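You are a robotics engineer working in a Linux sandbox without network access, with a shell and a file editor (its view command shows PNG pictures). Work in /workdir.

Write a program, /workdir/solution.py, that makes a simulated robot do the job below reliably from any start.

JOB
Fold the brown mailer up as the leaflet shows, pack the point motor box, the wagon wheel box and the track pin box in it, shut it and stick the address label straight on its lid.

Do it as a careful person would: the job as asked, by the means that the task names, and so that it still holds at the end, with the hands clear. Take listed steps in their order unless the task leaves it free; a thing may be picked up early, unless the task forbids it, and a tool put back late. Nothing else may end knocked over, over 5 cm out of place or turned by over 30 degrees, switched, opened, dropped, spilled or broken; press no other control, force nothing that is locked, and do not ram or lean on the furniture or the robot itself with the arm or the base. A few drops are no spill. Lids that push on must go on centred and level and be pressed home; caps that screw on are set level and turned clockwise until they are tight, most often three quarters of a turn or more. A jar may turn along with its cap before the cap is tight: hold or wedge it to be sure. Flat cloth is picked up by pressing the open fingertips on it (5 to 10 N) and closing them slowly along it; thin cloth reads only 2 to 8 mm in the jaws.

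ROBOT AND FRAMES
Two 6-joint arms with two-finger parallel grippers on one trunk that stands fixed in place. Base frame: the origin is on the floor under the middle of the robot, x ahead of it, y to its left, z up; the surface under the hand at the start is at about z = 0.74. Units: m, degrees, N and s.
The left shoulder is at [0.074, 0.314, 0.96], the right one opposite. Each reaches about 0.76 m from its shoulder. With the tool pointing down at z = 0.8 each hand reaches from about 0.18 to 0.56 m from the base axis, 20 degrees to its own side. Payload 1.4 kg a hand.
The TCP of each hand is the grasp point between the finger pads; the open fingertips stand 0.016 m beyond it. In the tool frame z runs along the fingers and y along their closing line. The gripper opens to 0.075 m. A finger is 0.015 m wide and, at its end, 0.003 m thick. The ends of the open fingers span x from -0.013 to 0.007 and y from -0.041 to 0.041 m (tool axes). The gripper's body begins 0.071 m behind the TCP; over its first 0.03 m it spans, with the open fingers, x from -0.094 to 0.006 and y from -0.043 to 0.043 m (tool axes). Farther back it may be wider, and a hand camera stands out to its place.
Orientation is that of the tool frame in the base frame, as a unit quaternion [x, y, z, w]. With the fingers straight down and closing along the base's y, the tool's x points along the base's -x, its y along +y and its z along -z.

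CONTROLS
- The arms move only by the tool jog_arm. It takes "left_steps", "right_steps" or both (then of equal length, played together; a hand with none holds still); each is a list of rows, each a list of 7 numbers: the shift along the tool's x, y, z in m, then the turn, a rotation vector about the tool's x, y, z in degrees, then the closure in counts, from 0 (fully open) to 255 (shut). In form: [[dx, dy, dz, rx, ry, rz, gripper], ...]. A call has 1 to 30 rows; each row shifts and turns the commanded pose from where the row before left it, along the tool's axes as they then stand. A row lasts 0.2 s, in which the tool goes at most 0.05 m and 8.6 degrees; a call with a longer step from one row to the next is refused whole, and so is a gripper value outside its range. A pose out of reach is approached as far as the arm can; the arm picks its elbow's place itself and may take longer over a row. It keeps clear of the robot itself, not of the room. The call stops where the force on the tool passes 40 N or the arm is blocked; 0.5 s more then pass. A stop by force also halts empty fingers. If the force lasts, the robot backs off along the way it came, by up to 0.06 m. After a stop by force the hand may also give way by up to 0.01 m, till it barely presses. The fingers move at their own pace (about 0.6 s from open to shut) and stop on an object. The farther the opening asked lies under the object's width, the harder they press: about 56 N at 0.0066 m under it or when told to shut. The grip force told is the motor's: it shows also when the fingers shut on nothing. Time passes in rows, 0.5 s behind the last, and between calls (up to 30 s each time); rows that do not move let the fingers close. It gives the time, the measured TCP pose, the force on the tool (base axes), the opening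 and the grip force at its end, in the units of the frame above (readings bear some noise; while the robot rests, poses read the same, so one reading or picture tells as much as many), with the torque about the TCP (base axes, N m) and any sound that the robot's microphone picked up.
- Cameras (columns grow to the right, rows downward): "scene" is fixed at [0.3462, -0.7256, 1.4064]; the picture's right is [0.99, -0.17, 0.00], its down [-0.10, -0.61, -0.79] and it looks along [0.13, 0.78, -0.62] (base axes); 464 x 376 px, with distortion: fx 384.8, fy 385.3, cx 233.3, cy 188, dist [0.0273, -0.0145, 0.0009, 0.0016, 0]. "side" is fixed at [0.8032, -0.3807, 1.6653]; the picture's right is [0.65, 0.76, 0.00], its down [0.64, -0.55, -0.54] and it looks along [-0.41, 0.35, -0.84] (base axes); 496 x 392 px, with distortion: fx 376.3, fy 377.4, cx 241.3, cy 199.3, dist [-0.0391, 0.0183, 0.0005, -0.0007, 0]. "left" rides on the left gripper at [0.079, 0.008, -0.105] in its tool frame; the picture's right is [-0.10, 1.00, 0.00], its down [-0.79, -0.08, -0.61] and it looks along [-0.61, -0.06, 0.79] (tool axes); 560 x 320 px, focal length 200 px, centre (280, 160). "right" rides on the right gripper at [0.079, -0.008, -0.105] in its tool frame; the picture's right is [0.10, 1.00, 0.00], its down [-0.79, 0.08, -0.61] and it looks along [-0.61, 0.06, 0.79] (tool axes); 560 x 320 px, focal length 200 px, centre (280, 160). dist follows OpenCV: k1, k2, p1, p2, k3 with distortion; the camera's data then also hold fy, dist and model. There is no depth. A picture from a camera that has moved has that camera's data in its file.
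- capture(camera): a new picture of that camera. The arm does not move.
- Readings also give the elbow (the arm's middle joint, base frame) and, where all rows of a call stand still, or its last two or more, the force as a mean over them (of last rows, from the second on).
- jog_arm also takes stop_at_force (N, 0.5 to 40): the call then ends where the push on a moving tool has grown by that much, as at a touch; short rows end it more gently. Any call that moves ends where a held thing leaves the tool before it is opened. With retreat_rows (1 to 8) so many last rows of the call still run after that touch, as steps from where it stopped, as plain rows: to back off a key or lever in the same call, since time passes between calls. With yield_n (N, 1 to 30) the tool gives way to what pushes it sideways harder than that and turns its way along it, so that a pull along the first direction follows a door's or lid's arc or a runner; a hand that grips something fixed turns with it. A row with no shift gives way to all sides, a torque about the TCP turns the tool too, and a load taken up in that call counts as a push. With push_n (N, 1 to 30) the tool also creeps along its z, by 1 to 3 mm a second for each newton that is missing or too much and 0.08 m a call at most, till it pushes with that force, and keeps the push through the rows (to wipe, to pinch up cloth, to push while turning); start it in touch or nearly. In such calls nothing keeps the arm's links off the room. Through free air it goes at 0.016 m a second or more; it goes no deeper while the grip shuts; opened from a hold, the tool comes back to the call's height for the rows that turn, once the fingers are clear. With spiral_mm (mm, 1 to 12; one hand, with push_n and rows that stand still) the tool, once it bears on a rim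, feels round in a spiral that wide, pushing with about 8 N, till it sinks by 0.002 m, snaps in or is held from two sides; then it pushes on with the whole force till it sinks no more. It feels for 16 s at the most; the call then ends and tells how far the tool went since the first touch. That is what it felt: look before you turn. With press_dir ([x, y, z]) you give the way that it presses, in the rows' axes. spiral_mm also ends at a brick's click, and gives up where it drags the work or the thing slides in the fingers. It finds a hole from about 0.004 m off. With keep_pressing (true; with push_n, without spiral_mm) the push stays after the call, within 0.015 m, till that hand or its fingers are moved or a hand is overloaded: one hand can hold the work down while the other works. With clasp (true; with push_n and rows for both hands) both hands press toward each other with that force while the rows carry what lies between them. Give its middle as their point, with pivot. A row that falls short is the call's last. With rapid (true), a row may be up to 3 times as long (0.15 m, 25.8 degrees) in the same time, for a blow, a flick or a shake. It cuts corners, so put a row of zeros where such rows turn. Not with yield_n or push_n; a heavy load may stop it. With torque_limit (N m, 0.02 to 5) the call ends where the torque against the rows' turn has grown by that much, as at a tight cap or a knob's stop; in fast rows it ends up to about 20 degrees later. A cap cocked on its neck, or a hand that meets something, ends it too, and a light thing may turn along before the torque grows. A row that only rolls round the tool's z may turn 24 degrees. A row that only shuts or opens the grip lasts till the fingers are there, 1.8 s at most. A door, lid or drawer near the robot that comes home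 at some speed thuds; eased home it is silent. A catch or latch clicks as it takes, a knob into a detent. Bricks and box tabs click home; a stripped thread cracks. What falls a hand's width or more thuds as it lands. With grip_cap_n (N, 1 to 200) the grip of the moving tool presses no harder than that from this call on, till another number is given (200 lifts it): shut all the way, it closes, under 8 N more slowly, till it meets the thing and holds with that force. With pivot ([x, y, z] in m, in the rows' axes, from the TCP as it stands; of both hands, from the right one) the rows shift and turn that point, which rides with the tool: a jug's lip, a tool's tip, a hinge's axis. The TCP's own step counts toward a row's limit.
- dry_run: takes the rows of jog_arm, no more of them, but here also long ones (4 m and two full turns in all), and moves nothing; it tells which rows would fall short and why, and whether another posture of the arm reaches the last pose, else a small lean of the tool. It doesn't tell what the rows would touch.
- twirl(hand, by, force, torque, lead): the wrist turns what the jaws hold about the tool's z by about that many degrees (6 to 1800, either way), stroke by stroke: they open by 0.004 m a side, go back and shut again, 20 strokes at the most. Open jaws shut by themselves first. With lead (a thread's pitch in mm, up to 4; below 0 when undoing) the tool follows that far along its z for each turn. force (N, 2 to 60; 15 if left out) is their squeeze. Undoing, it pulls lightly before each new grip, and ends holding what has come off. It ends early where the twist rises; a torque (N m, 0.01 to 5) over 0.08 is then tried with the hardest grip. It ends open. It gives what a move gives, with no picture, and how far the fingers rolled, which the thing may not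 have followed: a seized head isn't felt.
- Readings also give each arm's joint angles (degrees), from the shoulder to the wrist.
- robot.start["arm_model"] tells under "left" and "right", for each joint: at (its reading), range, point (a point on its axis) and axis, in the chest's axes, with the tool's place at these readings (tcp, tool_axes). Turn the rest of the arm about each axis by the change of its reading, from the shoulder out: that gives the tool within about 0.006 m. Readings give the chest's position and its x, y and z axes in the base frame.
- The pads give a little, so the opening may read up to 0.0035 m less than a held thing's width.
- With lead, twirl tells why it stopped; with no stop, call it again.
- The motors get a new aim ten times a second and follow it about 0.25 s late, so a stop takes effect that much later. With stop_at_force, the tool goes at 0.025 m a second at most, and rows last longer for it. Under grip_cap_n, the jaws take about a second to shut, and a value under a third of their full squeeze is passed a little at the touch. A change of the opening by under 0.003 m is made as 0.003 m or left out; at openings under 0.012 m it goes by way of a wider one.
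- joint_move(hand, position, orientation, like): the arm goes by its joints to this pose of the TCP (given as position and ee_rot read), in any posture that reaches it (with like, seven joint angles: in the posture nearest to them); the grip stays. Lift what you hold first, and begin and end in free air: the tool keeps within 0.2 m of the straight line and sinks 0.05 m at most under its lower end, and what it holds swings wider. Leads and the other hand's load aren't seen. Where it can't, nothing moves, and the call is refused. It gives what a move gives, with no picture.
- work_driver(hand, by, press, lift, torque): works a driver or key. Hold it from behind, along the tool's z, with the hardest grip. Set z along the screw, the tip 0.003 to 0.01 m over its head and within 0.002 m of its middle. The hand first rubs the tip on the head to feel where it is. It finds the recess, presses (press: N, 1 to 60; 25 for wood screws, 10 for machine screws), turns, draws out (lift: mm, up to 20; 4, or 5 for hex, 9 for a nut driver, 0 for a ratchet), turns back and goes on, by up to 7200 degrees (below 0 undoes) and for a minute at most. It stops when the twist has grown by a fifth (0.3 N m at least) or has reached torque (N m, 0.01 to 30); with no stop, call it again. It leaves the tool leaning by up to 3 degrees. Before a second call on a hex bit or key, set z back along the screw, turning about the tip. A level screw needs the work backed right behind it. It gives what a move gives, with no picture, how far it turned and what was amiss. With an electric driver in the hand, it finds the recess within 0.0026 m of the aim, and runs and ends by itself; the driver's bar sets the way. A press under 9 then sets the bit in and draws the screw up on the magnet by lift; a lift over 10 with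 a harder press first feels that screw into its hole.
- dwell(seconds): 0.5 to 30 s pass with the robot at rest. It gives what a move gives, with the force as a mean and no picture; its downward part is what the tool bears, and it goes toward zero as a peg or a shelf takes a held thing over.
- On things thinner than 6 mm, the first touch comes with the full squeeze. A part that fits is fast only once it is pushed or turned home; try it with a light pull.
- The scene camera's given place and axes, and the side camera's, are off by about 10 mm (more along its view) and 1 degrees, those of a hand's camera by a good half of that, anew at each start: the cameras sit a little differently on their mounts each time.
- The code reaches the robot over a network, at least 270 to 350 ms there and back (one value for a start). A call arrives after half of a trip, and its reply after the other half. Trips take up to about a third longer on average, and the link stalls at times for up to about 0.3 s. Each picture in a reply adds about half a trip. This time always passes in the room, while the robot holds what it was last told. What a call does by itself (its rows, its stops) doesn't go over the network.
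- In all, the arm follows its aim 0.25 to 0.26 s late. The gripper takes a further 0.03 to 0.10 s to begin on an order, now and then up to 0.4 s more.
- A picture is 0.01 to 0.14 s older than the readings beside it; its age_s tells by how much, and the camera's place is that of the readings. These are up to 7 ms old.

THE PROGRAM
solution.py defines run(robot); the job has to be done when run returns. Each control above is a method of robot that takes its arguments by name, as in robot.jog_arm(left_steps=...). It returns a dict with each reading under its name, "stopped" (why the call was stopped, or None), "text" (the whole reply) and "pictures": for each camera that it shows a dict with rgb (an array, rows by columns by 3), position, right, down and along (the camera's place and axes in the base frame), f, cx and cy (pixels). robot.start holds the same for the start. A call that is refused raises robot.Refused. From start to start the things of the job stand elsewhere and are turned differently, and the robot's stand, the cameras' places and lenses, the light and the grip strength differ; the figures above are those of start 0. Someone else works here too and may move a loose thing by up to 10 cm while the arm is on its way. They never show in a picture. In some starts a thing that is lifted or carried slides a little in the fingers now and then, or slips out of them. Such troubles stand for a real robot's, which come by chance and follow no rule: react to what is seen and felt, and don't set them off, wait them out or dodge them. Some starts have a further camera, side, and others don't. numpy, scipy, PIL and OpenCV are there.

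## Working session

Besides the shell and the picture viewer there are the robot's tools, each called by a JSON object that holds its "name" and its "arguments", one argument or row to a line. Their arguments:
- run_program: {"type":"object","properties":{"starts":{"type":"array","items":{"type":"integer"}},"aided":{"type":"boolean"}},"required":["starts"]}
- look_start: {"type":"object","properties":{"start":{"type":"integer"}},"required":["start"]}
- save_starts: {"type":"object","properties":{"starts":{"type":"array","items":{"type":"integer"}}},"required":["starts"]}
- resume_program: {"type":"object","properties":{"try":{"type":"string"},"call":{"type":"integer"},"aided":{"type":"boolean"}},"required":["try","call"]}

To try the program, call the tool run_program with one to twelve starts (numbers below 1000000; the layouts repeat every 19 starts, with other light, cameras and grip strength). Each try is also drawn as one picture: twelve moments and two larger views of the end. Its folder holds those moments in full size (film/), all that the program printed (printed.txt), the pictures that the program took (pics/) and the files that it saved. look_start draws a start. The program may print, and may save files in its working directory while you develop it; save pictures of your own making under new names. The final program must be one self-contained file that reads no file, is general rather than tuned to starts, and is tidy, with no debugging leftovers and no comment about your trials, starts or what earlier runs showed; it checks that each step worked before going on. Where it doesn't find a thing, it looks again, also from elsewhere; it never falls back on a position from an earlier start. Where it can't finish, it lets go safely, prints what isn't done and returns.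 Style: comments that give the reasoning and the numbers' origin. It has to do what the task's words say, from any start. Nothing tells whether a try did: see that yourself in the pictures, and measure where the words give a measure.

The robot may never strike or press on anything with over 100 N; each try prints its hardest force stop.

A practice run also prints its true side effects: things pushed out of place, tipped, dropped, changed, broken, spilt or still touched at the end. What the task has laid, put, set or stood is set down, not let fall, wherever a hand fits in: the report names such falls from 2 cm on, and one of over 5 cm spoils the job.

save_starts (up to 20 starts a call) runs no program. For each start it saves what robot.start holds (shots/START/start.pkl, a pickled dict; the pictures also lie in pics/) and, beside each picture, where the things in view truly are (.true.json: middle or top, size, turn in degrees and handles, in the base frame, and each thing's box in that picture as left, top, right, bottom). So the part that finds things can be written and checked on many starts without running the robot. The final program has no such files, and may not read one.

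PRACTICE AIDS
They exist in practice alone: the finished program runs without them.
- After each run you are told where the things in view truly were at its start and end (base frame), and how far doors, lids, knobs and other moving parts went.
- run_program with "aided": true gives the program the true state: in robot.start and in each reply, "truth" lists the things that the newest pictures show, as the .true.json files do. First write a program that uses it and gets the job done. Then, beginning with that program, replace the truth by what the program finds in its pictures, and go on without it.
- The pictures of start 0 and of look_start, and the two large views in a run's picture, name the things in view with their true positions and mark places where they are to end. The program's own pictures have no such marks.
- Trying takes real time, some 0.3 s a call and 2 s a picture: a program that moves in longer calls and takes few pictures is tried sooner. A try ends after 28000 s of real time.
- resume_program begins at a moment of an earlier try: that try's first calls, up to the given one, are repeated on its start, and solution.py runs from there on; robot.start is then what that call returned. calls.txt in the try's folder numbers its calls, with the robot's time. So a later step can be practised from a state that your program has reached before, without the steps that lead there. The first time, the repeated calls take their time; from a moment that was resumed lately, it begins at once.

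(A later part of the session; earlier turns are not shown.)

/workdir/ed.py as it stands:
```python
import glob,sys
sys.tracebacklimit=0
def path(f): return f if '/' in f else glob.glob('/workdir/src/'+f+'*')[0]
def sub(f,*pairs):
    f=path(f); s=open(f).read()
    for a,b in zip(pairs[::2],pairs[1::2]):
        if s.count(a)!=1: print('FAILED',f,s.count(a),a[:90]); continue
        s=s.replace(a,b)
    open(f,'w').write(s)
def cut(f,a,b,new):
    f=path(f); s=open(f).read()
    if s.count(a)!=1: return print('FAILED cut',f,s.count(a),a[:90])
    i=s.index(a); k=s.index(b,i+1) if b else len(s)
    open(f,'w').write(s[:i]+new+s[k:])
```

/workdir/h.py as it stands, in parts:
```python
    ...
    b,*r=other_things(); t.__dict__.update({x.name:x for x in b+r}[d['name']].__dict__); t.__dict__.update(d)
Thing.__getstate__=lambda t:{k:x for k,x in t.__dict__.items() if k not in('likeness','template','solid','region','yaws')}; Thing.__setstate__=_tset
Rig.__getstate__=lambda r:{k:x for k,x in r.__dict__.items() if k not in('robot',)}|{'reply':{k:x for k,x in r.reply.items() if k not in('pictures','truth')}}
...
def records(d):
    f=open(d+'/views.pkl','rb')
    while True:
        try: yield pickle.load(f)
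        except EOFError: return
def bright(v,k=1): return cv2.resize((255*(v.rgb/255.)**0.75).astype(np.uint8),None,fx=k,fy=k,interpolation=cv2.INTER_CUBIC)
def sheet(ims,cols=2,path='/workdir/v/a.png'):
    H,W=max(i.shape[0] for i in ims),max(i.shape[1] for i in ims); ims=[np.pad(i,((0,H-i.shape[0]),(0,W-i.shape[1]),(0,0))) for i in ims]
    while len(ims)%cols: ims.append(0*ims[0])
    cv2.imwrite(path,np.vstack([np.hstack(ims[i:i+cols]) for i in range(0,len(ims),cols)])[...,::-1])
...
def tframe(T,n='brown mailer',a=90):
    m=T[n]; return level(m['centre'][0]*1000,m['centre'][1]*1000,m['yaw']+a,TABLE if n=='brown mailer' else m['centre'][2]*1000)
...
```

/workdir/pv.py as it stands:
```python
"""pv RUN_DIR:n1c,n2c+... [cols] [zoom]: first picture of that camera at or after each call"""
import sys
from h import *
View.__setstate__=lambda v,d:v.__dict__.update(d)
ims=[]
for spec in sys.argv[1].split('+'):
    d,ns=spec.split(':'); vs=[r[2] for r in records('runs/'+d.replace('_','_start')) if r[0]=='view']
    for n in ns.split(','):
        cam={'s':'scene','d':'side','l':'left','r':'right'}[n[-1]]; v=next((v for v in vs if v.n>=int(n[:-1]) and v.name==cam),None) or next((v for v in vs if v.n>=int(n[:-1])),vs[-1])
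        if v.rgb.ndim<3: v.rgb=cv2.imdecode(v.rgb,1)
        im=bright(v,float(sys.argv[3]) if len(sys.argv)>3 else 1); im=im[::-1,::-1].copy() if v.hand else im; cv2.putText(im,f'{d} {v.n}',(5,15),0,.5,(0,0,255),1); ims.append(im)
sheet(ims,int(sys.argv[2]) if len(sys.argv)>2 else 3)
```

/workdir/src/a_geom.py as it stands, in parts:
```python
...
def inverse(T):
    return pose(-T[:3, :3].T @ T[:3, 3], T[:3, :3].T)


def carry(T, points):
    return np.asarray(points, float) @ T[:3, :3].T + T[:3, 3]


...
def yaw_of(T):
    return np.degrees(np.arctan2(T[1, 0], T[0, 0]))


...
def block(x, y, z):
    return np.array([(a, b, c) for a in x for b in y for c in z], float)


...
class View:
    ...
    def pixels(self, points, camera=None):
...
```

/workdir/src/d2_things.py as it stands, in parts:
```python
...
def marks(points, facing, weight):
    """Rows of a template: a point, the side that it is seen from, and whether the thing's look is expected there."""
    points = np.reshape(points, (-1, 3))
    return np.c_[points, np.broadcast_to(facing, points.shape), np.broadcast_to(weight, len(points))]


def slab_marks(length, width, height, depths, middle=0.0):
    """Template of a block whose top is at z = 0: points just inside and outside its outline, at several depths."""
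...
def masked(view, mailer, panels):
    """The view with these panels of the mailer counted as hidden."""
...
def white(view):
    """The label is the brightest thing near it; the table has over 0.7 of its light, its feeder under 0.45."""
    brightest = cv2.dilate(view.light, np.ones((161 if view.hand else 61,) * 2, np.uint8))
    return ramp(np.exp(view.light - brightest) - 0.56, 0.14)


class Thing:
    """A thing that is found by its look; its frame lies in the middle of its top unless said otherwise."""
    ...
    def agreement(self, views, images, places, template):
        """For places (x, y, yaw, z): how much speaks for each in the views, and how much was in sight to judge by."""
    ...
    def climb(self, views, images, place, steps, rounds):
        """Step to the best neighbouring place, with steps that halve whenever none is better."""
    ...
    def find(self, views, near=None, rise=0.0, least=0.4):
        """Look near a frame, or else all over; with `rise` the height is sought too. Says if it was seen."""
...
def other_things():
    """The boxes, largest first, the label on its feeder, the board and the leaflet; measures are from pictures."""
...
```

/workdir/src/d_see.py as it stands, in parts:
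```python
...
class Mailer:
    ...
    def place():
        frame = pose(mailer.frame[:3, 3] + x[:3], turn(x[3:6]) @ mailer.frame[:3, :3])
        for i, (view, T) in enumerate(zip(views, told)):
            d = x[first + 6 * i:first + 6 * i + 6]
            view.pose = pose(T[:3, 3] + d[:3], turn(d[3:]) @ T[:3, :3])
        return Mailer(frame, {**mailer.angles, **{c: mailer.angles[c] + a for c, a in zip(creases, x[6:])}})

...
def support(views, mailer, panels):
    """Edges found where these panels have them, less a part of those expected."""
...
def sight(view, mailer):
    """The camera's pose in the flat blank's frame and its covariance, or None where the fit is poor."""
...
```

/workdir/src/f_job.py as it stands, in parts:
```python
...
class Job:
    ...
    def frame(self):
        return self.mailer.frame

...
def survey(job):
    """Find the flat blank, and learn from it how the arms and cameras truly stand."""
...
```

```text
truly, at the start (base frame, m): brown mailer middle [0.387, -0.019, 0.741], turned -96.0 degrees; point motor box middle [0.513, 0.347, 0.754], turned 99.0 degrees; brown mailer inside top [0.391, -0.019, 0.743], turned -96.0 degrees; wagon wheel box middle [0.594, 0.36, 0.754], turned 99.0 degrees; track pin box middle [0.675, 0.372, 0.754], turned 99.0 degrees; address label middle [0.5, -0.393, 0.815], turned -67.0 degrees; brown mailer right front ear middle [0.284, -0.124, 0.741], turned to -0.0 degrees (shut 90.0, open 0.0); brown mailer front wall middle [0.294, -0.01, 0.741], turned to 0.0 degrees (shut 90.0, open 0.0); brown mailer right outer wall middle [0.374, -0.148, 0.741], turned to -0.0 degrees (shut 90.0, open 0.0); brown mailer right wall top middle [0.37, -0.188, 0.741], turned to 0.0 degrees (shut 90.0, open 0.0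); brown mailer left front ear middle [0.307, 0.105, 0.741], turned to -0.0 degrees (shut 90.0, open 0.0); brown mailer right inner wall middle [0.366, -0.227, 0.741], turned to 0.0 degrees (shut 90.0, open 0.0); brown mailer right back ear middle [0.466, -0.143, 0.741], turned to 0.0 degrees (shut 90.0, open 0.0); brown mailer back wall middle [0.479, -0.028, 0.741], turned to -0.0 degrees (shut 90.0, open 0.0); brown mailer left outer wall middle [0.399, 0.111, 0.741], turned to -0.0 degrees (shut 90.0, open 0.0); brown mailer left wall top middle [0.403, 0.15, 0.741], turned to 0.0 degrees (shut 90.0, open 0.0)
truly, at the end (base frame, m): brown mailer middle [0.386, -0.019, 0.741], turned -96.0 degrees; point motor box middle [0.513, 0.347, 0.754], turned 99.0 degrees; brown mailer inside top [0.39, -0.019, 0.743], turned -96.0 degrees; wagon wheel box middle [0.594, 0.36, 0.754], turned 99.0 degrees; track pin box middle [0.675, 0.372, 0.754], turned 99.0 degrees; address label middle [0.452, -0.08, 0.798], turned -90.0 degrees; brown mailer back wall middle [0.479, -0.028, 0.741], turned to -0.0 degrees (shut 90.0, open 0.0); brown mailer lid middle [0.57, -0.037, 0.742], turned to 0.0 degrees (shut 90.0, open 0.0); brown mailer left back ear middle [0.489, 0.087, 0.742], turned to 0.0 degrees (shut 90.0, open 0.0); brown mailer right back ear middle [0.466, -0.143, 0.742], turned to 0.1 degrees (shut 90.0, open 0.0); brown mailer left outer wall middle [0.399, 0.11, 0.742], turned to 0.0 degrees (shut 90.0, open 0.0); brown mailer right outer wall middle [0.374, -0.148, 0.742], turned to 0.0 degrees (shut 90.0, open 0.0); brown mailer left lid wing middle [0.58, 0.071, 0.742], turned to 0.1 degrees (shut 90.0, open 0.0); brown mailer right lid wing middle [0.559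, -0.146, 0.742], turned to 0.1 degrees (shut 90.0, open 0.0); brown mailer front wall middle [0.294, -0.01, 0.742], turned to 0.0 degrees (shut 90.0, open 0.0); brown mailer left wall top middle [0.403, 0.15, 0.742], turned to -0.0 degrees (shut 90.0, open 0.0)
truly, parts that move: brown mailer right front ear turns from 90 (shut) to 0 (open) degrees: -0 at the start, -0 to -0 on the way, -0 at the end; brown mailer front wall turns from 90 (shut) to 0 (open) degrees: 0 at the start, 0 to 0 on the way, 0 at the end; brown mailer right outer wall turns from 90 (shut) to 0 (open) degrees: -0 at the start, -0 to -0 on the way, 0 at the end; brown mailer right wall top turns from 90 (shut) to 0 (open) degrees: 0 at the start, 0 to 0 on the way, -0 at the end; brown mailer left front ear turns from 90 (shut) to 0 (open) degrees: -0 at the start, -0 to -0 on the way, -0 at the end; brown mailer right inner wall turns from 90 (shut) to 0 (open) degrees: 0 at the start, 0 to 0 on the way, 0 at the end; brown mailer right back ear turns from 90 (shut) to 0 (open) degrees: 0 at the start, 0 to 0.1 on the way, 0.1 at the end; brown mailer back wall turns from 90 (shut) to 0 (open) degrees: -0 at the start, -0 to -0 on the way, -0 at the end
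Traceback (most recent call last):
  File "solution.py", line 11, in run
    def run(robot): pick(robot,[(None,body0)])
                    ~~~~^^^^^^^^^^^^^^^^^^^^^^
  File "/workdir/h.py", line 168, in pick
    ck,body=min(cases,key=lambda c:abs((pickle.load(open(c[0],'rb'))[1].rig.reply['t'] if c[0] else 0)-robot.start['t'])); runner(robot,body,ck)
                                                                                                                           ~~~~~~^^^^^^^^^^^^^^^
  File "/workdir/h.py", line 76, in runner
    finally: pickle.dump((B.n,job,B.T),open('ck_last.pkl','wb'))
             ~~~~~~~~~~~^^^^^^^^^^^^^^^^^^^^^^^^^^^^^^^^^^^^^^^^
AttributeError: Can't get local object 'label_test.<locals>.<lambda>'

start 32: the program crashed; ended at 200 s after 141 calls; force stops 0; side effects: none; picture: runs/091_start32/film.png
truly, at the start (base frame, m): brown mailer middle [0.427, -0.017, 0.741], turned -85.0 degrees; point motor box middle [0.391, 0.358, 0.754], turned 107.0 degrees; brown mailer inside top [0.431, -0.017, 0.743], turned -85.0 degrees; wagon wheel box middle [0.47, 0.382, 0.754], turned 107.0 degrees; track pin box middle [0.548, 0.406, 0.754], turned 107.0 degrees; address label middle [0.546, -0.372, 0.815], turned -90.0 degrees; brown mailer right front ear middle [0.347, -0.14, 0.741], turned to -0.0 degrees (shut 90.0, open 0.0); brown mailer front wall middle [0.335, -0.026, 0.741], turned to 0.0 degrees (shut 90.0, open 0.0); brown mailer right outer wall middle [0.439, -0.147, 0.741], turned to -0.0 degrees (shut 90.0, open 0.0); brown mailer right wall top middle [0.443, -0.186, 0.741], turned to 0.0 degrees (shut 90.0, open 0.0); brown mailer left front ear middle [0.325, 0.089, 0.741], turned to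 -0.0 degrees (shut 90.0, open 0.0); brown mailer right inner wall middle [0.447, -0.225, 0.741], turned to 0.0 degrees (shut 90.0, open 0.0); brown mailer left inner wall middle [0.408, 0.191, 0.741], turned to 0.0 degrees (shut 90.0, open 0.0); brown mailer left wall top middle [0.411, 0.152, 0.741], turned to 0.0 degrees (shut 90.0, open 0.0); brown mailer right back ear middle [0.529, -0.123, 0.741], turned to 0.0 degrees (shut 90.0, open 0.0); brown mailer back wall middle [0.52, -0.008, 0.741], turned to -0.0 degrees (shut 90.0, open 0.0)
truly, at the end (base frame, m): brown mailer middle [0.427, -0.017, 0.741], turned -85.0 degrees; point motor box middle [0.391, 0.358, 0.754], turned 107.0 degrees; brown mailer inside top [0.431, -0.017, 0.743], turned -85.0 degrees; wagon wheel box middle [0.47, 0.382, 0.754], turned 107.0 degrees; track pin box middle [0.548, 0.406, 0.754], turned 107.0 degrees; address label middle [0.546, -0.372, 0.815], turned -90.0 degrees; brown mailer back wall middle [0.52, -0.008, 0.741], turned to -0.0 degrees (shut 90.0, open 0.0); brown mailer front wall middle [0.335, -0.026, 0.741], turned to 0.0 degrees (shut 90.0, open 0.0); brown mailer left back ear middle [0.508, 0.106, 0.741], turned to 0.0 degrees (shut 90.0, open 0.0); brown mailer right back ear middle [0.529, -0.123, 0.741], turned to 0.0 degrees (shut 90.0, open 0.0); brown mailer left outer wall middle [0.415, 0.112, 0.741], turned to -0.0 degrees (shut 90.0, open 0.0); brown mailer right outer wall middle [0.439, -0.147, 0.741], turned to -0.0 degrees (shut 90.0, open 0.0); brown mailer lid middle [0.611, 0.0, 0.741], turned to -0.0 degrees (shut 90.0, open 0.0); brown mailer left front ear middle [0.325, 0.089, 0.741], turned to -0.0 degrees (shut 90.0, open 0.0);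 brown mailer right front ear middle [0.347, -0.14, 0.741], turned to -0.0 degrees (shut 90.0, open 0.0); brown mailer left wall top middle [0.411, 0.152, 0.741], turned to 0.0 degrees (shut 90.0, open 0.0)
truly, parts that move: brown mailer right front ear turns from 90 (shut) to 0 (open) degrees: -0 at the start, -0 to -0 on the way, -0 at the end; brown mailer front wall turns from 90 (shut) to 0 (open) degrees: 0 at the start, 0 to 0 on the way, 0 at the end; brown mailer right outer wall turns from 90 (shut) to 0 (open) degrees: -0 at the start, -0 to -0 on the way, -0 at the end; brown mailer right wall top turns from 90 (shut) to 0 (open) degrees: 0 at the start, 0 to 0 on the way, 0 at the end; brown mailer left front ear turns from 90 (shut) to 0 (open) degrees: -0 at the start, -0 to -0 on the way, -0 at the end; brown mailer right inner wall turns from 90 (shut) to 0 (open) degrees: 0 at the start, 0 to 0 on the way, 0 at the end; brown mailer left inner wall turns from 90 (shut) to 0 (open) degrees: 0 at the start, 0 to 0 on the way, 0 at the end; brown mailer left wall top turns from 90 (shut) to 0 (open) degrees: 0 at the start, 0 to 0 on the way, 0 at the end
Traceback (most recent call last):
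  File "solution.py", line 11, in run
    def run(robot): pick(robot,[(None,body0)])
                    ~~~~^^^^^^^^^^^^^^^^^^^^^^
  File "/workdir/h.py", line 168, in pick
    ck,body=min(cases,key=lambda c:abs((pickle.load(open(c[0],'rb'))[1].rig.reply['t'] if c[0] else 0)-robot.start['t'])); runner(robot,body,ck)
                                                                                                                           ~~~~~~^^^^^^^^^^^^^^^
  File "/workdir/h.py", line 76, in runner
    finally: pickle.dump((B.n,job,B.T),open('ck_last.pkl','wb'))
             ~~~~~~~~~~~^^^^^^^^^^^^^^^^^^^^^^^^^^^^^^^^^^^^^^^^
AttributeError: Can't get local object 'label_test.<locals>.<lambda>'
```

```bash
cd /workdir; sed -i "s/    finally: pickle.dump((B.n,job,B.T),open('ck_last.pkl','wb'))/    finally: job.__dict__.pop('see',0); pickle.dump((B.n,job,B.T),open('ck_last.pkl','wb'))/" h.py; for s in 20 21 22 32 31 30; do ./sl 91 60 $s 'CHECK|File|feeder|smooth|label 0 False' | grep -v ' L10[0-9] ' | sed 's/^ *//' | head -12 | tr '\n' '|' | cut -c1-700; echo; grep '^T' runs/091_start$s/log.txt | sed 's/array//g; s/  */ /g' | cut -c1-250; done
```

```text
== 091_start20|40 L92 r [34 -22 14] [-2 -2 1] w36 g0 |42 L93 r [31 -24 4] [-2 -1 8] w36 g0 |44 L96 r [21 -21 6] [-1 0 8] w36 g1 |46 L96 r [6 -20 6] [-0 -0 6] w36 g0 |48 L96 r [-9 -20 6] [-2 -2 7] w36 g0 |50 L96 r [-24 -20 6] [-0 -0 6] w36 g0 |grip 6 (45, 0, -1)|!! sticking the label on: the right hand cannot reach [404 -478 834]|87 L92 r [35 -22 15] [-2 -2 -1] w36 g0 |89 L93 r [31 -24 5] [-3 -3 6] w35 g0 |93 L96 r [21 -19 7] [1 0 7] w36 g0 |

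T {'address label': (([ 411., -299., 815.]), -113.0), 'label feeder': (([ 451., -315., 777.]), -113.0)} [ 428.9 -404.6 815. ] 73.7 want [456.1 96.4 743. ]
Traceback (most recent call last):
== 091_start21|42 L92 r [35 -19 12] [1 0 0] w36 g0 |44 L93 r [34 -22 4] [-1 -0 11] w36 g0 |48 L96 r [21 -19 5] [0 0 7] w36 g0 |50 L96 r [5 -20 5] [0 -1 6] w36 g0 |52 L96 r [-10 -20 4] [0 -1 5] w36 g0 |54 L96 r [-26 -20 4] [0 -1 4] w36 g0 |73 L92 r [35 -21 14] [1 -0 0] w36 g0 |75 L93 r [32 -21 4] [-3 -2 8] w36 g0 |77 L96 r [21 -19 5] [1 0 9] w36 g0 |79 L96 r [5 -19 5] [-1 -1 6] w36 g0 |81 L96 r [-10 -19 4] [0 -1 8] w36 g0 |

T {'address label': (([ 452., -401., 815.]), -81.0), 'label feeder': (([ 494., -394., 777.]), -81.0)} [ 420. -310.8 815. ] 27.6 want [470. -23.3 743. ]
Traceback (most recent call last):
== 091_start22|48 L92 r [36 -19 14] [0 1 1] w36 g0 |50 L93 r [33 -22 3] [0 -0 3] w36 g0 |bear 0 8 [-2.3 -1.9 4.5] 758.1|bear 0 8 [-1.5 -0.8 7 ] 757.8|56 L96 r [21 -20 4] [0 -1 7] w36 g0 |58 L96 r [7 -19 4] [0 -1 8] w36 g0 |60 L96 r [-9 -20 3] [-1 -2 8] w36 g0 |62 L96 r [-24 -20 3] [1 2 12] w36 g0 |grip 6 (45, 0, -1)|83 L41 r [-1 -397 78] [-0 -0 0] w20 g0 |89 L44 r [20 -400 80] [-2 -0 0] w20 g0 |

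T {'address label': (([ 533., -446., 815.]), -97.0), 'label feeder': (([ 569., -450., 777.]), -95.0)} [ 520.7 -450. 819.4] -6.1 want [470. -65.7 743. ]
Traceback (most recent call last):
== 091_start32|grip 6 (45, 0, -1)|51 L41 r [21 -381 77] [-2 -0 1] w20 g0 |54 L44 r [41 -381 80] [-1 -0 0] w20 g0 |57 L46 r [39 -381 77] [-1 -0 0] w0 g45 |59 L47 r [-2 -381 170] [0 0 -1] w0 g45 |!! sticking the label on: the fingers have missed it|grip 6 (45, 0, -1)|83 L41 r [21 -380 77] [-2 0 1] w20 g0 |88 L44 r [41 -380 81] [-2 0 1] w20 g0 |91 L46 r [39 -381 77] [-1 0 -0] w0 g43 |93 L47 r [0 -382 171] [-0 1 -1] w0 g44 |

T {'address label': (([ 546., -372., 815.]), -90.0), 'label feeder': (([ 589., -371., 777.]), -90.0)} [ 539.5 -374.9 817.5] -0.2 want [469.8 -12.5 743. ]
Traceback (most recent call last):
== 091_start31|grip -3 (52, 24, 1)|46 L41 r [-18 -408 83] [-2 2 -1] w20 g0 |50 L44 r [-1 -400 80] [-1 0 0] w20 g0 |53 L46 r [4 -397 94] [-2 -2 6] w0 g54 |55 L47 r [-38 -416 175] [-0 -0 -1] w0 g54 |!! sticking the label on: the fingers have missed it|75 L92 r [34 -20 13] [-1 -1 1] w36 g0 |77 L93 r [31 -21 5] [-2 -1 8] w36 g0 |79 L96 r [19 -19 4] [-0 1 11] w36 g0 |81 L96 r [5 -18 4] [0 0 12] w36 g0 |83 L96 r [-10 -19 4] [1 0 12] w36 g0 |

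T {'address label': (([452., -80., 798.]), -90.0), 'label feeder': (([ 540., -376., 777.]), -67.0)} [ 496.7 -398.1 820.6] 24.1 want [469.6 -30.9 743. ]
Traceback (most recent call last):
== 091_start30|grip -3 (52, 0, -1)|43 L41 r [-136 -432 75] [-1 0 1] w20 g0 |48 L44 r [-116 -435 79] [-1 1 0] w20 g0 |51 L46 r [-116 -433 77] [-1 -0 0] w0 g44 |53 L47 r [-156 -430 172] [-1 1 -1] w0 g44 |!! sticking the label on: the fingers have missed it|grip -3 (52, 0, -1)|77 L41 r [-134 -430 78] [-1 -0 -0] w20 g0 |83 L44 r [-115 -434 77] [-1 -0 0] w20 g0 |STOP 86 stopped in row 1 (right hand): the force on the tool passed its limit at 57 N (the readings are from after the|!! sticking the label on: the move was stopped: stopped in row 1 (right hand): the force on the tool passed its limit at 57 N (the readings are from |

T {'address label': (([495., 10., 743.]), -180.0), 'label feeder': (([ 425., -385., 777.]), -94.0)} [ 378.4 -384.9 817.1] -4.2 want [460.6 30.4 743. ]
Traceback (most recent call last):
```

```bash
cd /workdir && grep -h 'L4[1467] ' runs/091_start23/log.txt | head -4; cat src/d2_things.py; python3 pv.py 091_32:55r,58r+091_23:50r+091_31:51r,54r+091_30:49r 3
```

```text
     46 L41 r [   6. -362.   78.] [-1. -1.  0.] w20 g0  
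     52 L44 r [  27. -361.   79.] [-1. -0.  0.] w20 g0  
     57 L46 r [  34. -362.   87.] [-2.  0.  3.] w0 g58  
     59 L47 r [ -14. -363.  174.] [-0.  1. -0.] w0 g58  


# ---------------------------------------------------------------- seeing the other things

def marks(points, facing, weight):
    """Rows of a template: a point, the side that it is seen from, and whether the thing's look is expected there."""
    points = np.reshape(points, (-1, 3))
    return np.c_[points, np.broadcast_to(facing, points.shape), np.broadcast_to(weight, len(points))]


def slab_marks(length, width, height, depths, middle=0.0):
    """Template of a block whose top is at z = 0: points just inside and outside its outline, at several depths."""
    rows = []
    for out, half, span in (((1, 0, 0), length, width), ((-1, 0, 0), length, width),
                            ((0, 1, 0), width, length), ((0, -1, 0), width, length)):
        out = np.array(out, float)
        edge = out * half / 2 + np.outer(np.linspace(-0.42, 0.42, 7), np.cross(UP, out) * span) + (middle, 0, 0)
        for d in depths:
            # The outline runs along the foot of a side that faces the camera, and along the top of the others.
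            rows += [marks(edge - d * out, UP, 1), marks(edge + d * out, -out, -1),
                     marks(edge + d * out - height * UP, out, -1), marks(edge - (height - min(d, height / 2)) * UP, out, 1)]
    return np.vstack(rows)


def masked(view, mailer, panels):
    """The view with these panels of the mailer counted as hidden."""
    view = copy(view)
    view.hidden = view.hidden.copy()
    for name in panels:
        cover(view, carry(mailer.panel(name), SLABS[name].pieces[0]))
    return view


def ramp(x, width):
    return np.clip(x / width, -1, 1).astype(np.float32)


def brown(view):
    """Card is 0.46 redder than blue by the table's measure, the board 0.3; the dark and the boxes are left out."""
    return ramp(np.minimum.reduce([view.red - view.blue - 0.2, 0.6 - view.red, view.light + 1.6]), 0.12)


def white(view):
    """The label is the brightest thing near it; the table has over 0.7 of its light, its feeder under 0.45."""
    brightest = cv2.dilate(view.light, np.ones((161 if view.hand else 61,) * 2, np.uint8))
    return ramp(np.exp(view.light - brightest) - 0.56, 0.14)


class Thing:
    """A thing that is found by its look; its frame lies in the middle of its top unless said otherwise."""

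    def __init__(self, name, likeness, template, solid, top, region, yaws, size=None):
        self.name, self.likeness, self.template, self.solid, self.size = name, likeness, template, Solid(solid), size
        self.top, self.region, self.yaws, self.frame = top, region, yaws, None

    def agreement(self, views, images, places, template):
        """For places (x, y, yaw, z): how much speaks for each in the views, and how much was in sight to judge by."""
        c, s = cosd(places[:, 2:3]), sind(places[:, 2:3])
        X, facing = (np.stack([c * x - s * y, s * x + c * y, z + 0 * c], -1) for x, y, z in (template.T[:3], template.T[3:6]))
        X += places[:, None, [0, 1, 3]]
        score, support = np.zeros((2, len(places)))
        for view, image in zip(views, images):
            uv = view.pixels(X)
            seen = view.shows(uv) & (view.depth(X) > 25) & (((view.pose[:3, 3] - X) * facing).sum(-1) > 0)
            seen = seen * np.minimum(view.f[0] / np.maximum(view.depth(X), 25), 1.2) ** 2     # a near view tells more
            score += (seen * view.sample(uv, image)) @ template[:, 6]
            support += seen @ abs(template[:, 6])
        return score, support

    def climb(self, views, images, place, steps, rounds):
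        """Step to the best neighbouring place, with steps that halve whenever none is better."""
        moves = np.unique(np.stack(np.meshgrid(*[(-1, 0, 1)] * 4), -1).reshape(-1, 4) * steps, axis=0)
        for _ in range(4 * rounds):
            score, support = self.agreement(views, images, place + moves, self.template)
            best = score.argmax()
            place = place + moves[best]
            if not moves[best].any():
                moves, rounds = moves / 2, rounds - 1
                if not rounds:
                    break
        return score[best], support[best], place

    def places(self, views):
        """The likeliest frames in the thing's whole region."""
        images = [self.likeness(v) for v in views]
        x0, x1, y0, y1 = self.region
        spots = block(range(x0, x1, 10), range(y0, y1, 10), [0]) @ np.eye(3, 4) + (0, 0, 0, self.top)
        if self.size:       # where nothing of the right look is near, there is no need to try
            ring = marks(block((-14, 0, 14), (-14, 0, 14), [0]), UP, 1)
            score, support = self.agreement(views, images, spots, ring)
            spots = spots[score > -0.6 * support]
        places = (spots[::1 if self.size else 3, None] + np.outer(self.yaws, (0, 0, 1, 0))).reshape(-1, 4)
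        few = self.template[::1 + len(self.template) // 70]
        score = np.concatenate([[]] + [self.agreement(views, images, places[i:i + 3000], few)[0] for i in range(0, len(places), 3000)])
        seeds = []
        for place in places[np.argsort(-score)[:400]]:
            if len(seeds) < 8 and all(np.linalg.norm(place - seed) > 22 for seed in seeds):
                seeds.append(place)
        return [level(*seed) for seed in seeds]

    def find(self, views, near=None, rise=0.0, least=0.4):
        """Look near a frame, or else all over; with `rise` the height is sought too. Says if it was seen."""
        images = [self.likeness(v) for v in views]
        frames = self.places(views) if near is None else [near, near @ level(0, 0, 180, 0)][:1 + (max(self.yaws) > 180)]
        tries = [self.climb(views, images, np.r_[T[:2, 3], yaw_of(T), T[2, 3]], (6, 6, 6, 0), 1) for T in frames]
        if not tries:
            return False
        score, support, place = self.climb(views, images, max(tries, key=lambda t: t[0])[2], (3, 3, 3, rise), 5)
        self.quality = score / max(support, 0.05 * abs(self.template[:, 6]).sum())
        if self.quality > least:
            self.frame = level(*place)
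        return self.quality > least


def box(name, size, likeness):
    """A box has one colour, but for a white band along the right half of its top."""
    length, width, height = size
    template = slab_marks(*size, (1, 3, 7))
    template[(template[:, 5] > 0) & (template[:, 1] < 0.1 * width), 6] = 0
    band = block(np.linspace(-0.4, 0.4, 7) * length, (-0.3 * width, -0.05 * width), [0])
    template = np.r_[template[template[:, 6] != 0], marks(band, UP, -1), marks(band * (1, -1, 1) + (0, 0.1 * width, 0), UP, 1)]
    return Thing(name, likeness, template, [block((-length / 2, length / 2), (-width / 2, width / 2), (-height, 0))],
                 TABLE + BOARD + height, (150, 830, -330, 660), range(0, 360, 20), size)


BOARD = 6.0         # thickness of the board that the boxes lie on
FEEDER = 75.0       # height of the label's feeder


def other_things():
    """The boxes, largest first, the label on its feeder, the board and the leaflet; measures are from pictures."""
    boxes = [box("point motor box", (85, 50, 17), lambda v: ramp(np.minimum(-0.1 - v.red, 0.3 - abs(v.blue)), 0.08)),
             box("wagon wheel box", (75, 45, 16), lambda v: ramp(np.minimum(-0.3 - v.blue - v.red, 0.55 - v.red), 0.2)),
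             box("track pin box", (60, 40, 16), lambda v: ramp(v.red + 0.3 * v.blue - 0.4, 0.25))]
    # The white label's last 24 mm stand out over the near edge of the dark feeder.
    label, feeder = slab_marks(80, 60, 0, (0.7, 2, 6)), slab_marks(118, 120, FEEDER, (8,), 43) * (1, 1, 1, 1, 1, 1, -0.7)
    label = np.r_[label[(label[:, 0] > -8) & ((label[:, 6] < 0) | (label[:, 5] > 0))], feeder[(feeder[:, 0] > 0) | (feeder[:, 2] < -9)],
                  marks(block((55, 75), (-40, -20, 0, 20, 40), [0]), UP, -3)]
    label = Thing("label", white, label,
                  [block((-16, 102), (-60, 60), (-FEEDER, 0)), block((-41, 0), (-31, 31), (-2, 1))],
                  TABLE + FEEDER, (230, 680, -620, -120), range(-60, 61, 10), (80, 60, 0))
    board = Thing("board", lambda v: ramp(np.maximum(v.red - v.blue - 0.15, -0.15 - v.red), 0.1), slab_marks(110, 240, BOARD, (3, 10)),
                  [block((-55, 55), (-120, 120), (-BOARD, 0))], TABLE + BOARD, (200, 780, 130, 600), range(0, 180, 10), (110, 240, BOARD))
    # The leaflet's frame is the middle of its foot; it leans at 60 degrees and has ten dark pictures in three rows.
    slope = turn((0, -60, 0))
    pictures = np.r_[block((140, 225), (-153, -52, 52, 153), [0]), block([55], (-85, 102), [0]), block([55], (-145, 80), [0])]
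    paper = np.r_[block((188, 115), (-195, -98, 4, 104, 200), [0]), block((20, 55), (-190, -20, 25, 185), [0])]
    sheet = np.r_[marks(pictures @ slope.T, slope[:, 2], -1.5), marks(paper @ slope.T, slope[:, 2], 1)]
    leaflet = Thing("leaflet", lambda v: ramp(v.light - cv2.blur(v.light, (41, 41)), 0.15), sheet,
                    [np.r_[block((0, 165), (-212, 212), [0]), block([155], (-212, 212), [268])]], TABLE, (540, 950, -250, 250), range(-30, 31, 6))
    return boxes, label, board, leaflet


def mailer_thing(mailer):
    """The mailer in its present shape as a thing to look for: it is brown all over."""
    flat = block(range(-120, 310, 16), range(-232, 240, 16), [CARD])
    points = np.vstack([carry(T, flat[covers(name, flat[:, :2])]) for name, T in unfold(mailer.angles).items()])
    return Thing("mailer", brown, marks(points, UP, 1), SLABS["floor"].pieces, TABLE, (180, 600, -250, 250), range(-45, 46, 5), (1, 1, 1))
```

View /workdir/v/a.png

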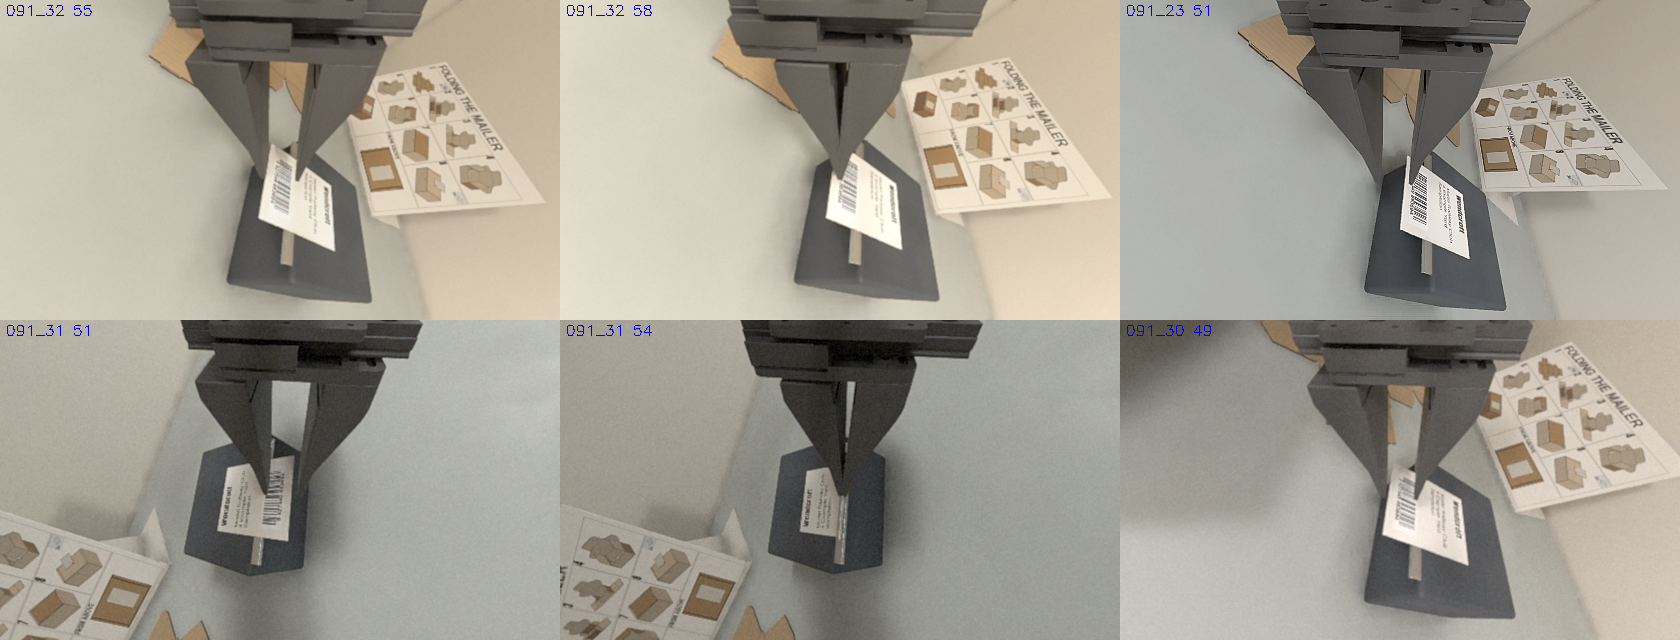

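```bash
cd /workdir && cat > t1.py <<'E'
from h import *
ims=[]
for s in (20,21):
    n,job,T=pickle.load(open(f'runs/091_start{s}/ck_cal.pkl','rb')); vs=[]
    for r in records(f'runs/091_start{s}'):
        if r[1]>n: break
        if r[0]=='view': vs.append(r[2])
    print(s,job.label.frame[:3,3],job.label.quality,[v.name for v in vs[:4]])
    for v in vs[:2]:
        im=bright(v); w=white(v); im[v.hidden>0]//=2
        for F,c in((job.label.frame,(255,0,0)),(tframe(T,'address label'),(0,255,0))): cv2.polylines(im,[v.pixels(carry(F,[(-40,-30,0),(40,-30,0),(40,30,0),(-40,30,0)])).round().astype(np.int32)],True,c)
        ims+=[im] if v.hand else [im,np.repeat(((w+1)*127).astype(np.uint8)[...,None],3,2)]
sheet(ims,4)
E
python3 t1.py
```

```text
20 [ 410.9 -307.4  815. ] 0.4255564693606761 ['scene', 'side', 'left', 'right']
21 [ 420.  -310.8  815. ] 0.3168103567594735 ['scene', 'side', 'left', 'right']
```

View /workdir/v/a.png

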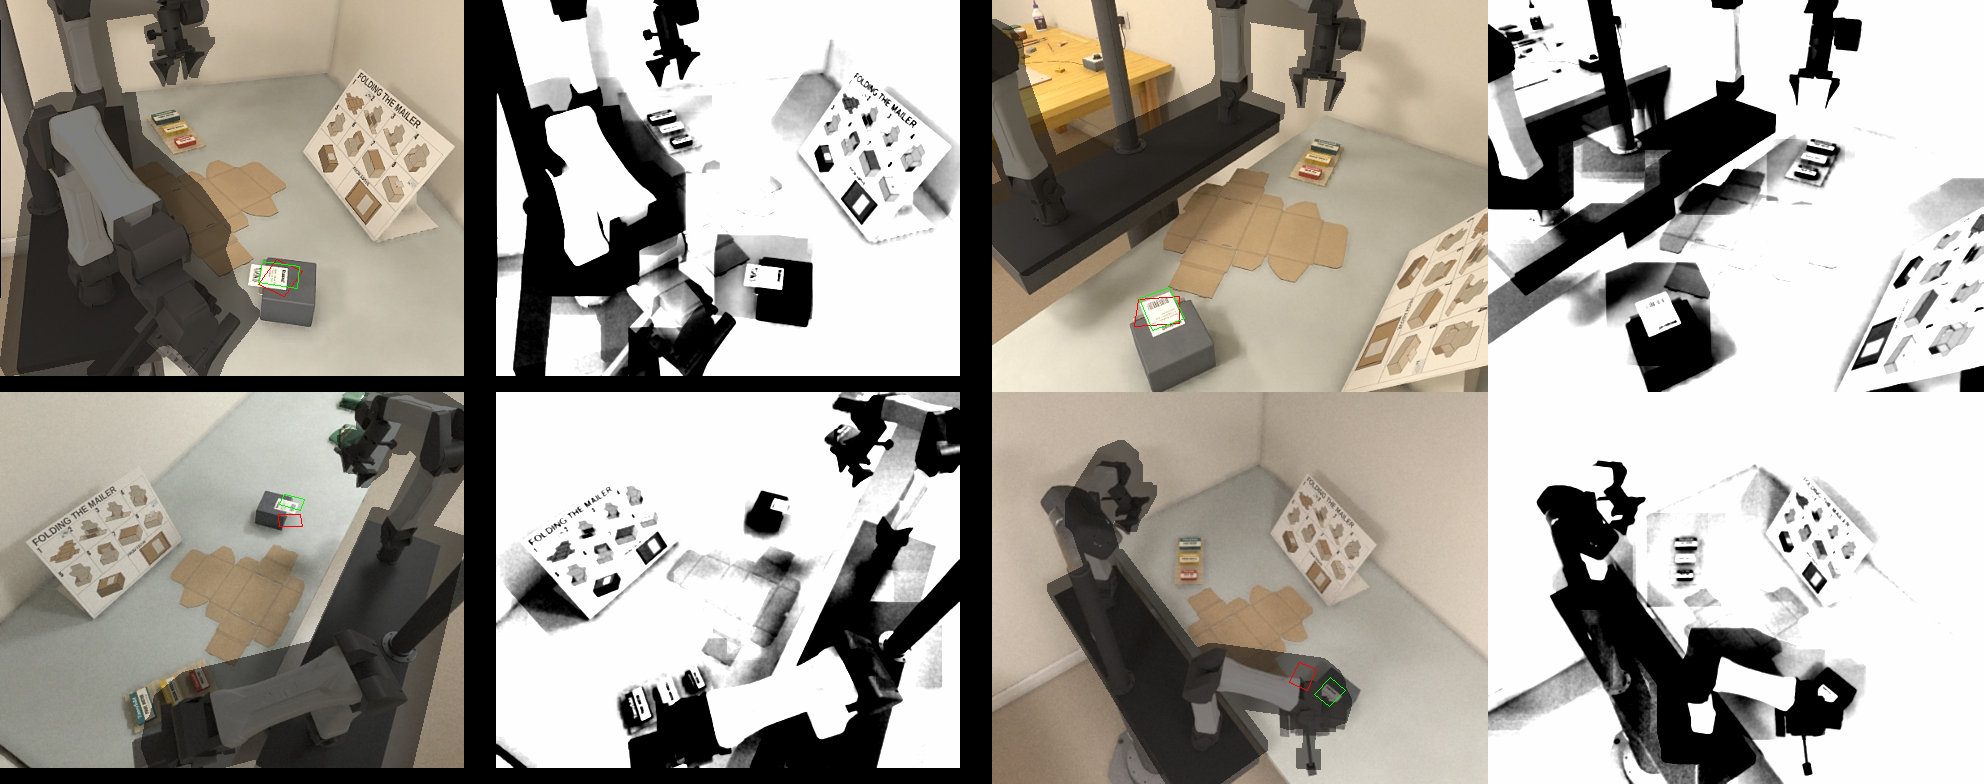

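```bash
cd /workdir && cat > e1.py <<'E'
from ed import *
sub('d2_','''top, region, yaws, size=None):
''','''top, region, yaws, size=None, rough=None):
        """The template's marks hug the edges; the rough one's, if there is one, lie well inside the faces."""
''','''yaws, None

''','''yaws, None
        self.rough = template if rough is None else rough

''','''    def climb(self, views, images, place, steps, rounds):''','''    def climb(self, views, images, template, place, steps, rounds):''',
'''place + moves, self.template)''','''place + moves, template)''',
'''        return score[best], support[best], place
''','''        return score[best], place
''','''        few = self.template[::1 + len(self.template) // 70]
''','''        few = self.rough[::1 + len(self.rough) // 70]
''','''        tries = [self.climb(views, images, np.r_[T[:2, 3], yaw_of(T), T[2, 3]], (6, 6, 6, 0), 1) for T in frames]
''','''        tries = [self.climb(views, images, self.rough, np.r_[T[:2, 3], yaw_of(T), T[2, 3]], (6, 6, 6, 0), 1) for T in frames]
''','''        score, support, place = self.climb(views, images, max(tries, key=lambda t: t[0])[2], (3, 3, 3, rise), 5)
        self.quality = score / max(support, 0.05 * abs(self.template[:, 6]).sum())
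''','''        place = self.climb(views, images, self.template, max(tries, key=lambda t: t[0])[1], (3, 3, 3, rise), 5)[1]
        (score,), (support,) = self.agreement(views, images, place[None], self.rough)
        self.quality = score / max(support, 0.05 * abs(self.rough[:, 6]).sum())
''','''    label = Thing("label", white, label,''','''    faces = np.r_[marks(block((-2, 14, 30), (-20, 0, 20), [0]), UP, 3), marks(block((0, 25), (-45, 45), [0]), UP, -3),
                  marks(block((55, 85), (-45, 0, 45), [0]), UP, -2), marks(block((-28,), (-20, 0, 20), [0]), UP, 1),
                  slab_marks(118, 120, FEEDER, (14,), 43).reshape(16, 7, 7)[np.arange(16) % 4 > 0, 1::2].reshape(-1, 7) * (1, 1, 1, 1, 1, 1, -1)]
    label = Thing("label", white, label,''','''range(-60, 61, 10), (80, 60, 0))''','''range(-50, 51, 10), (80, 60, 0), faces)''')
sub('./h.py',"'template','solid'","'template','rough','solid'")
E
python3 e1.py; cat > mkc.py <<'E'
from h import *
import glob
for d in sorted(glob.glob('runs/09*_start*')):
    if not os.path.exists(d+'/ck_cal.pkl') or os.path.exists(d+'/survey.pkl'): continue
    n,job,T=pickle.load(open(d+'/ck_cal.pkl','rb')); vs=[]
    for r in records(d):
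        if r[1]>n: break
        if r[0]=='view': vs.append(r[2])
    out=[]
    for v in vs[:-1]:
        s=sight(v,job.mailer); v.good=bool(s); v.raw=v.pose
        if s: v.pose=job.frame@s[1]
        out.append(v)
    pickle.dump((out,job.mailer,T),open(d+'/survey.pkl','wb'))
E
cat > t1.py <<'E'
from h import *
import glob
for d in sorted(glob.glob('runs/09*_start*/survey.pkl')):
    vs,M,T=pickle.load(open(d,'rb')); G=M.frame@inverse(tframe(T)); L=G@tframe(T,'address label'); o=[d[5:16]]
    vs=[masked(v,M,PANELS) for v in vs]; raw=[copy(v) for v in vs if not v.hand]
    for v in raw: v.pose=v.raw
    for name,S in (('all',[v for v in vs if v.good]),('fixed',[v for v in vs if not v.hand]),('raw',raw)):
        lab=other_things()[1]; lab.find(S,least=-1); o.append(f'{name} {lab.quality:.2f} {gap(L,lab.frame)[[0,1,5]].round() if lab.frame is not None else None}')
    print(*o)
E
time python3 mkc.py; python3 t1.py
```

```text
090_start20 all 0.77 [ 4. -1.  3.] fixed 0.84 [3. 0. 1.] raw 0.61 [-41. -12.  -1.]
090_start21 all 0.46 [-82. 184. -58.] fixed 0.80 [ 2. -3. -1.] raw 0.38 [-232.  -64.  -31.]
090_start22 all 0.79 [ 7. -2.  6.] fixed 0.80 [ 4. -1. -0.] raw 0.85 [15. 16. -0.]
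090_start23 all 0.37 [-100.  221.   58.] fixed 0.86 [-8.  0. -3.] raw 0.56 [-12. -26.  -3.]
090_start24 all 0.46 [-79. 287.  12.] fixed 0.72 [ 3. -1. -0.] raw 0.60 [38. 24.  1.]
090_start26 all 0.73 [ 4. -4.  1.] fixed 0.73 [ 1. -3.  0.] raw 0.81 [-20.  -2.   2.]
091_start20 all 0.31 [ 34. 187. -50.] fixed 0.83 [3. 0. 1.] raw 0.62 [-24.   7.   1.]
091_start21 all 0.38 [-82. 192. -47.] fixed 0.42 [-196.  -54.  -29.] raw 0.40 [-219.  -58.  -32.]
091_start22 all 0.80 [ 6. -2.  4.] fixed 0.81 [ 4. -1. -0.] raw 0.85 [ 6.  9. -1.]
091_start23 all 0.67 [ 6. -2. -0.] fixed 0.87 [-8. -1.  1.] raw 0.56 [-23. -25.  -3.]
091_start24 all 0.46 [  49.  234. -109.] fixed 0.71 [ 3. -2. -0.] raw 0.60 [15. 10. -0.]
091_start26 all 0.72 [ 3. -5.  2.] fixed 0.72 [ 2. -2.  0.] raw 0.81 [-10.   1.   2.]
091_start27 all 0.71 [ 1. -3.  2.] fixed 0.71 [-1. -2. -2.] raw 0.54 [-4.  1.  0.]
091_start28 all 0.38 [ 65. 270.   4.] fixed 0.89 [-14.  -2.  -3.] raw 0.83 [ 4. -0. -2.]
091_start30 all 0.23 [  52.  161. -103.] fixed 0.75 [ 3.  1. -1.] raw 0.75 [  8. -18.   1.]
091_start31 all 0.38 [-106.  253.   30.] fixed 0.70 [ 1. -2. -1.] raw 0.56 [-26.   1.   0.]
091_start32 all 0.79 [ 2. -2.  2.] fixed 0.87 [-12.  -2.   2.] raw 0.73 [-14.   9.  -0.]
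real	0m26.707s
user	0m26.602s
sys	0m0.251s
```

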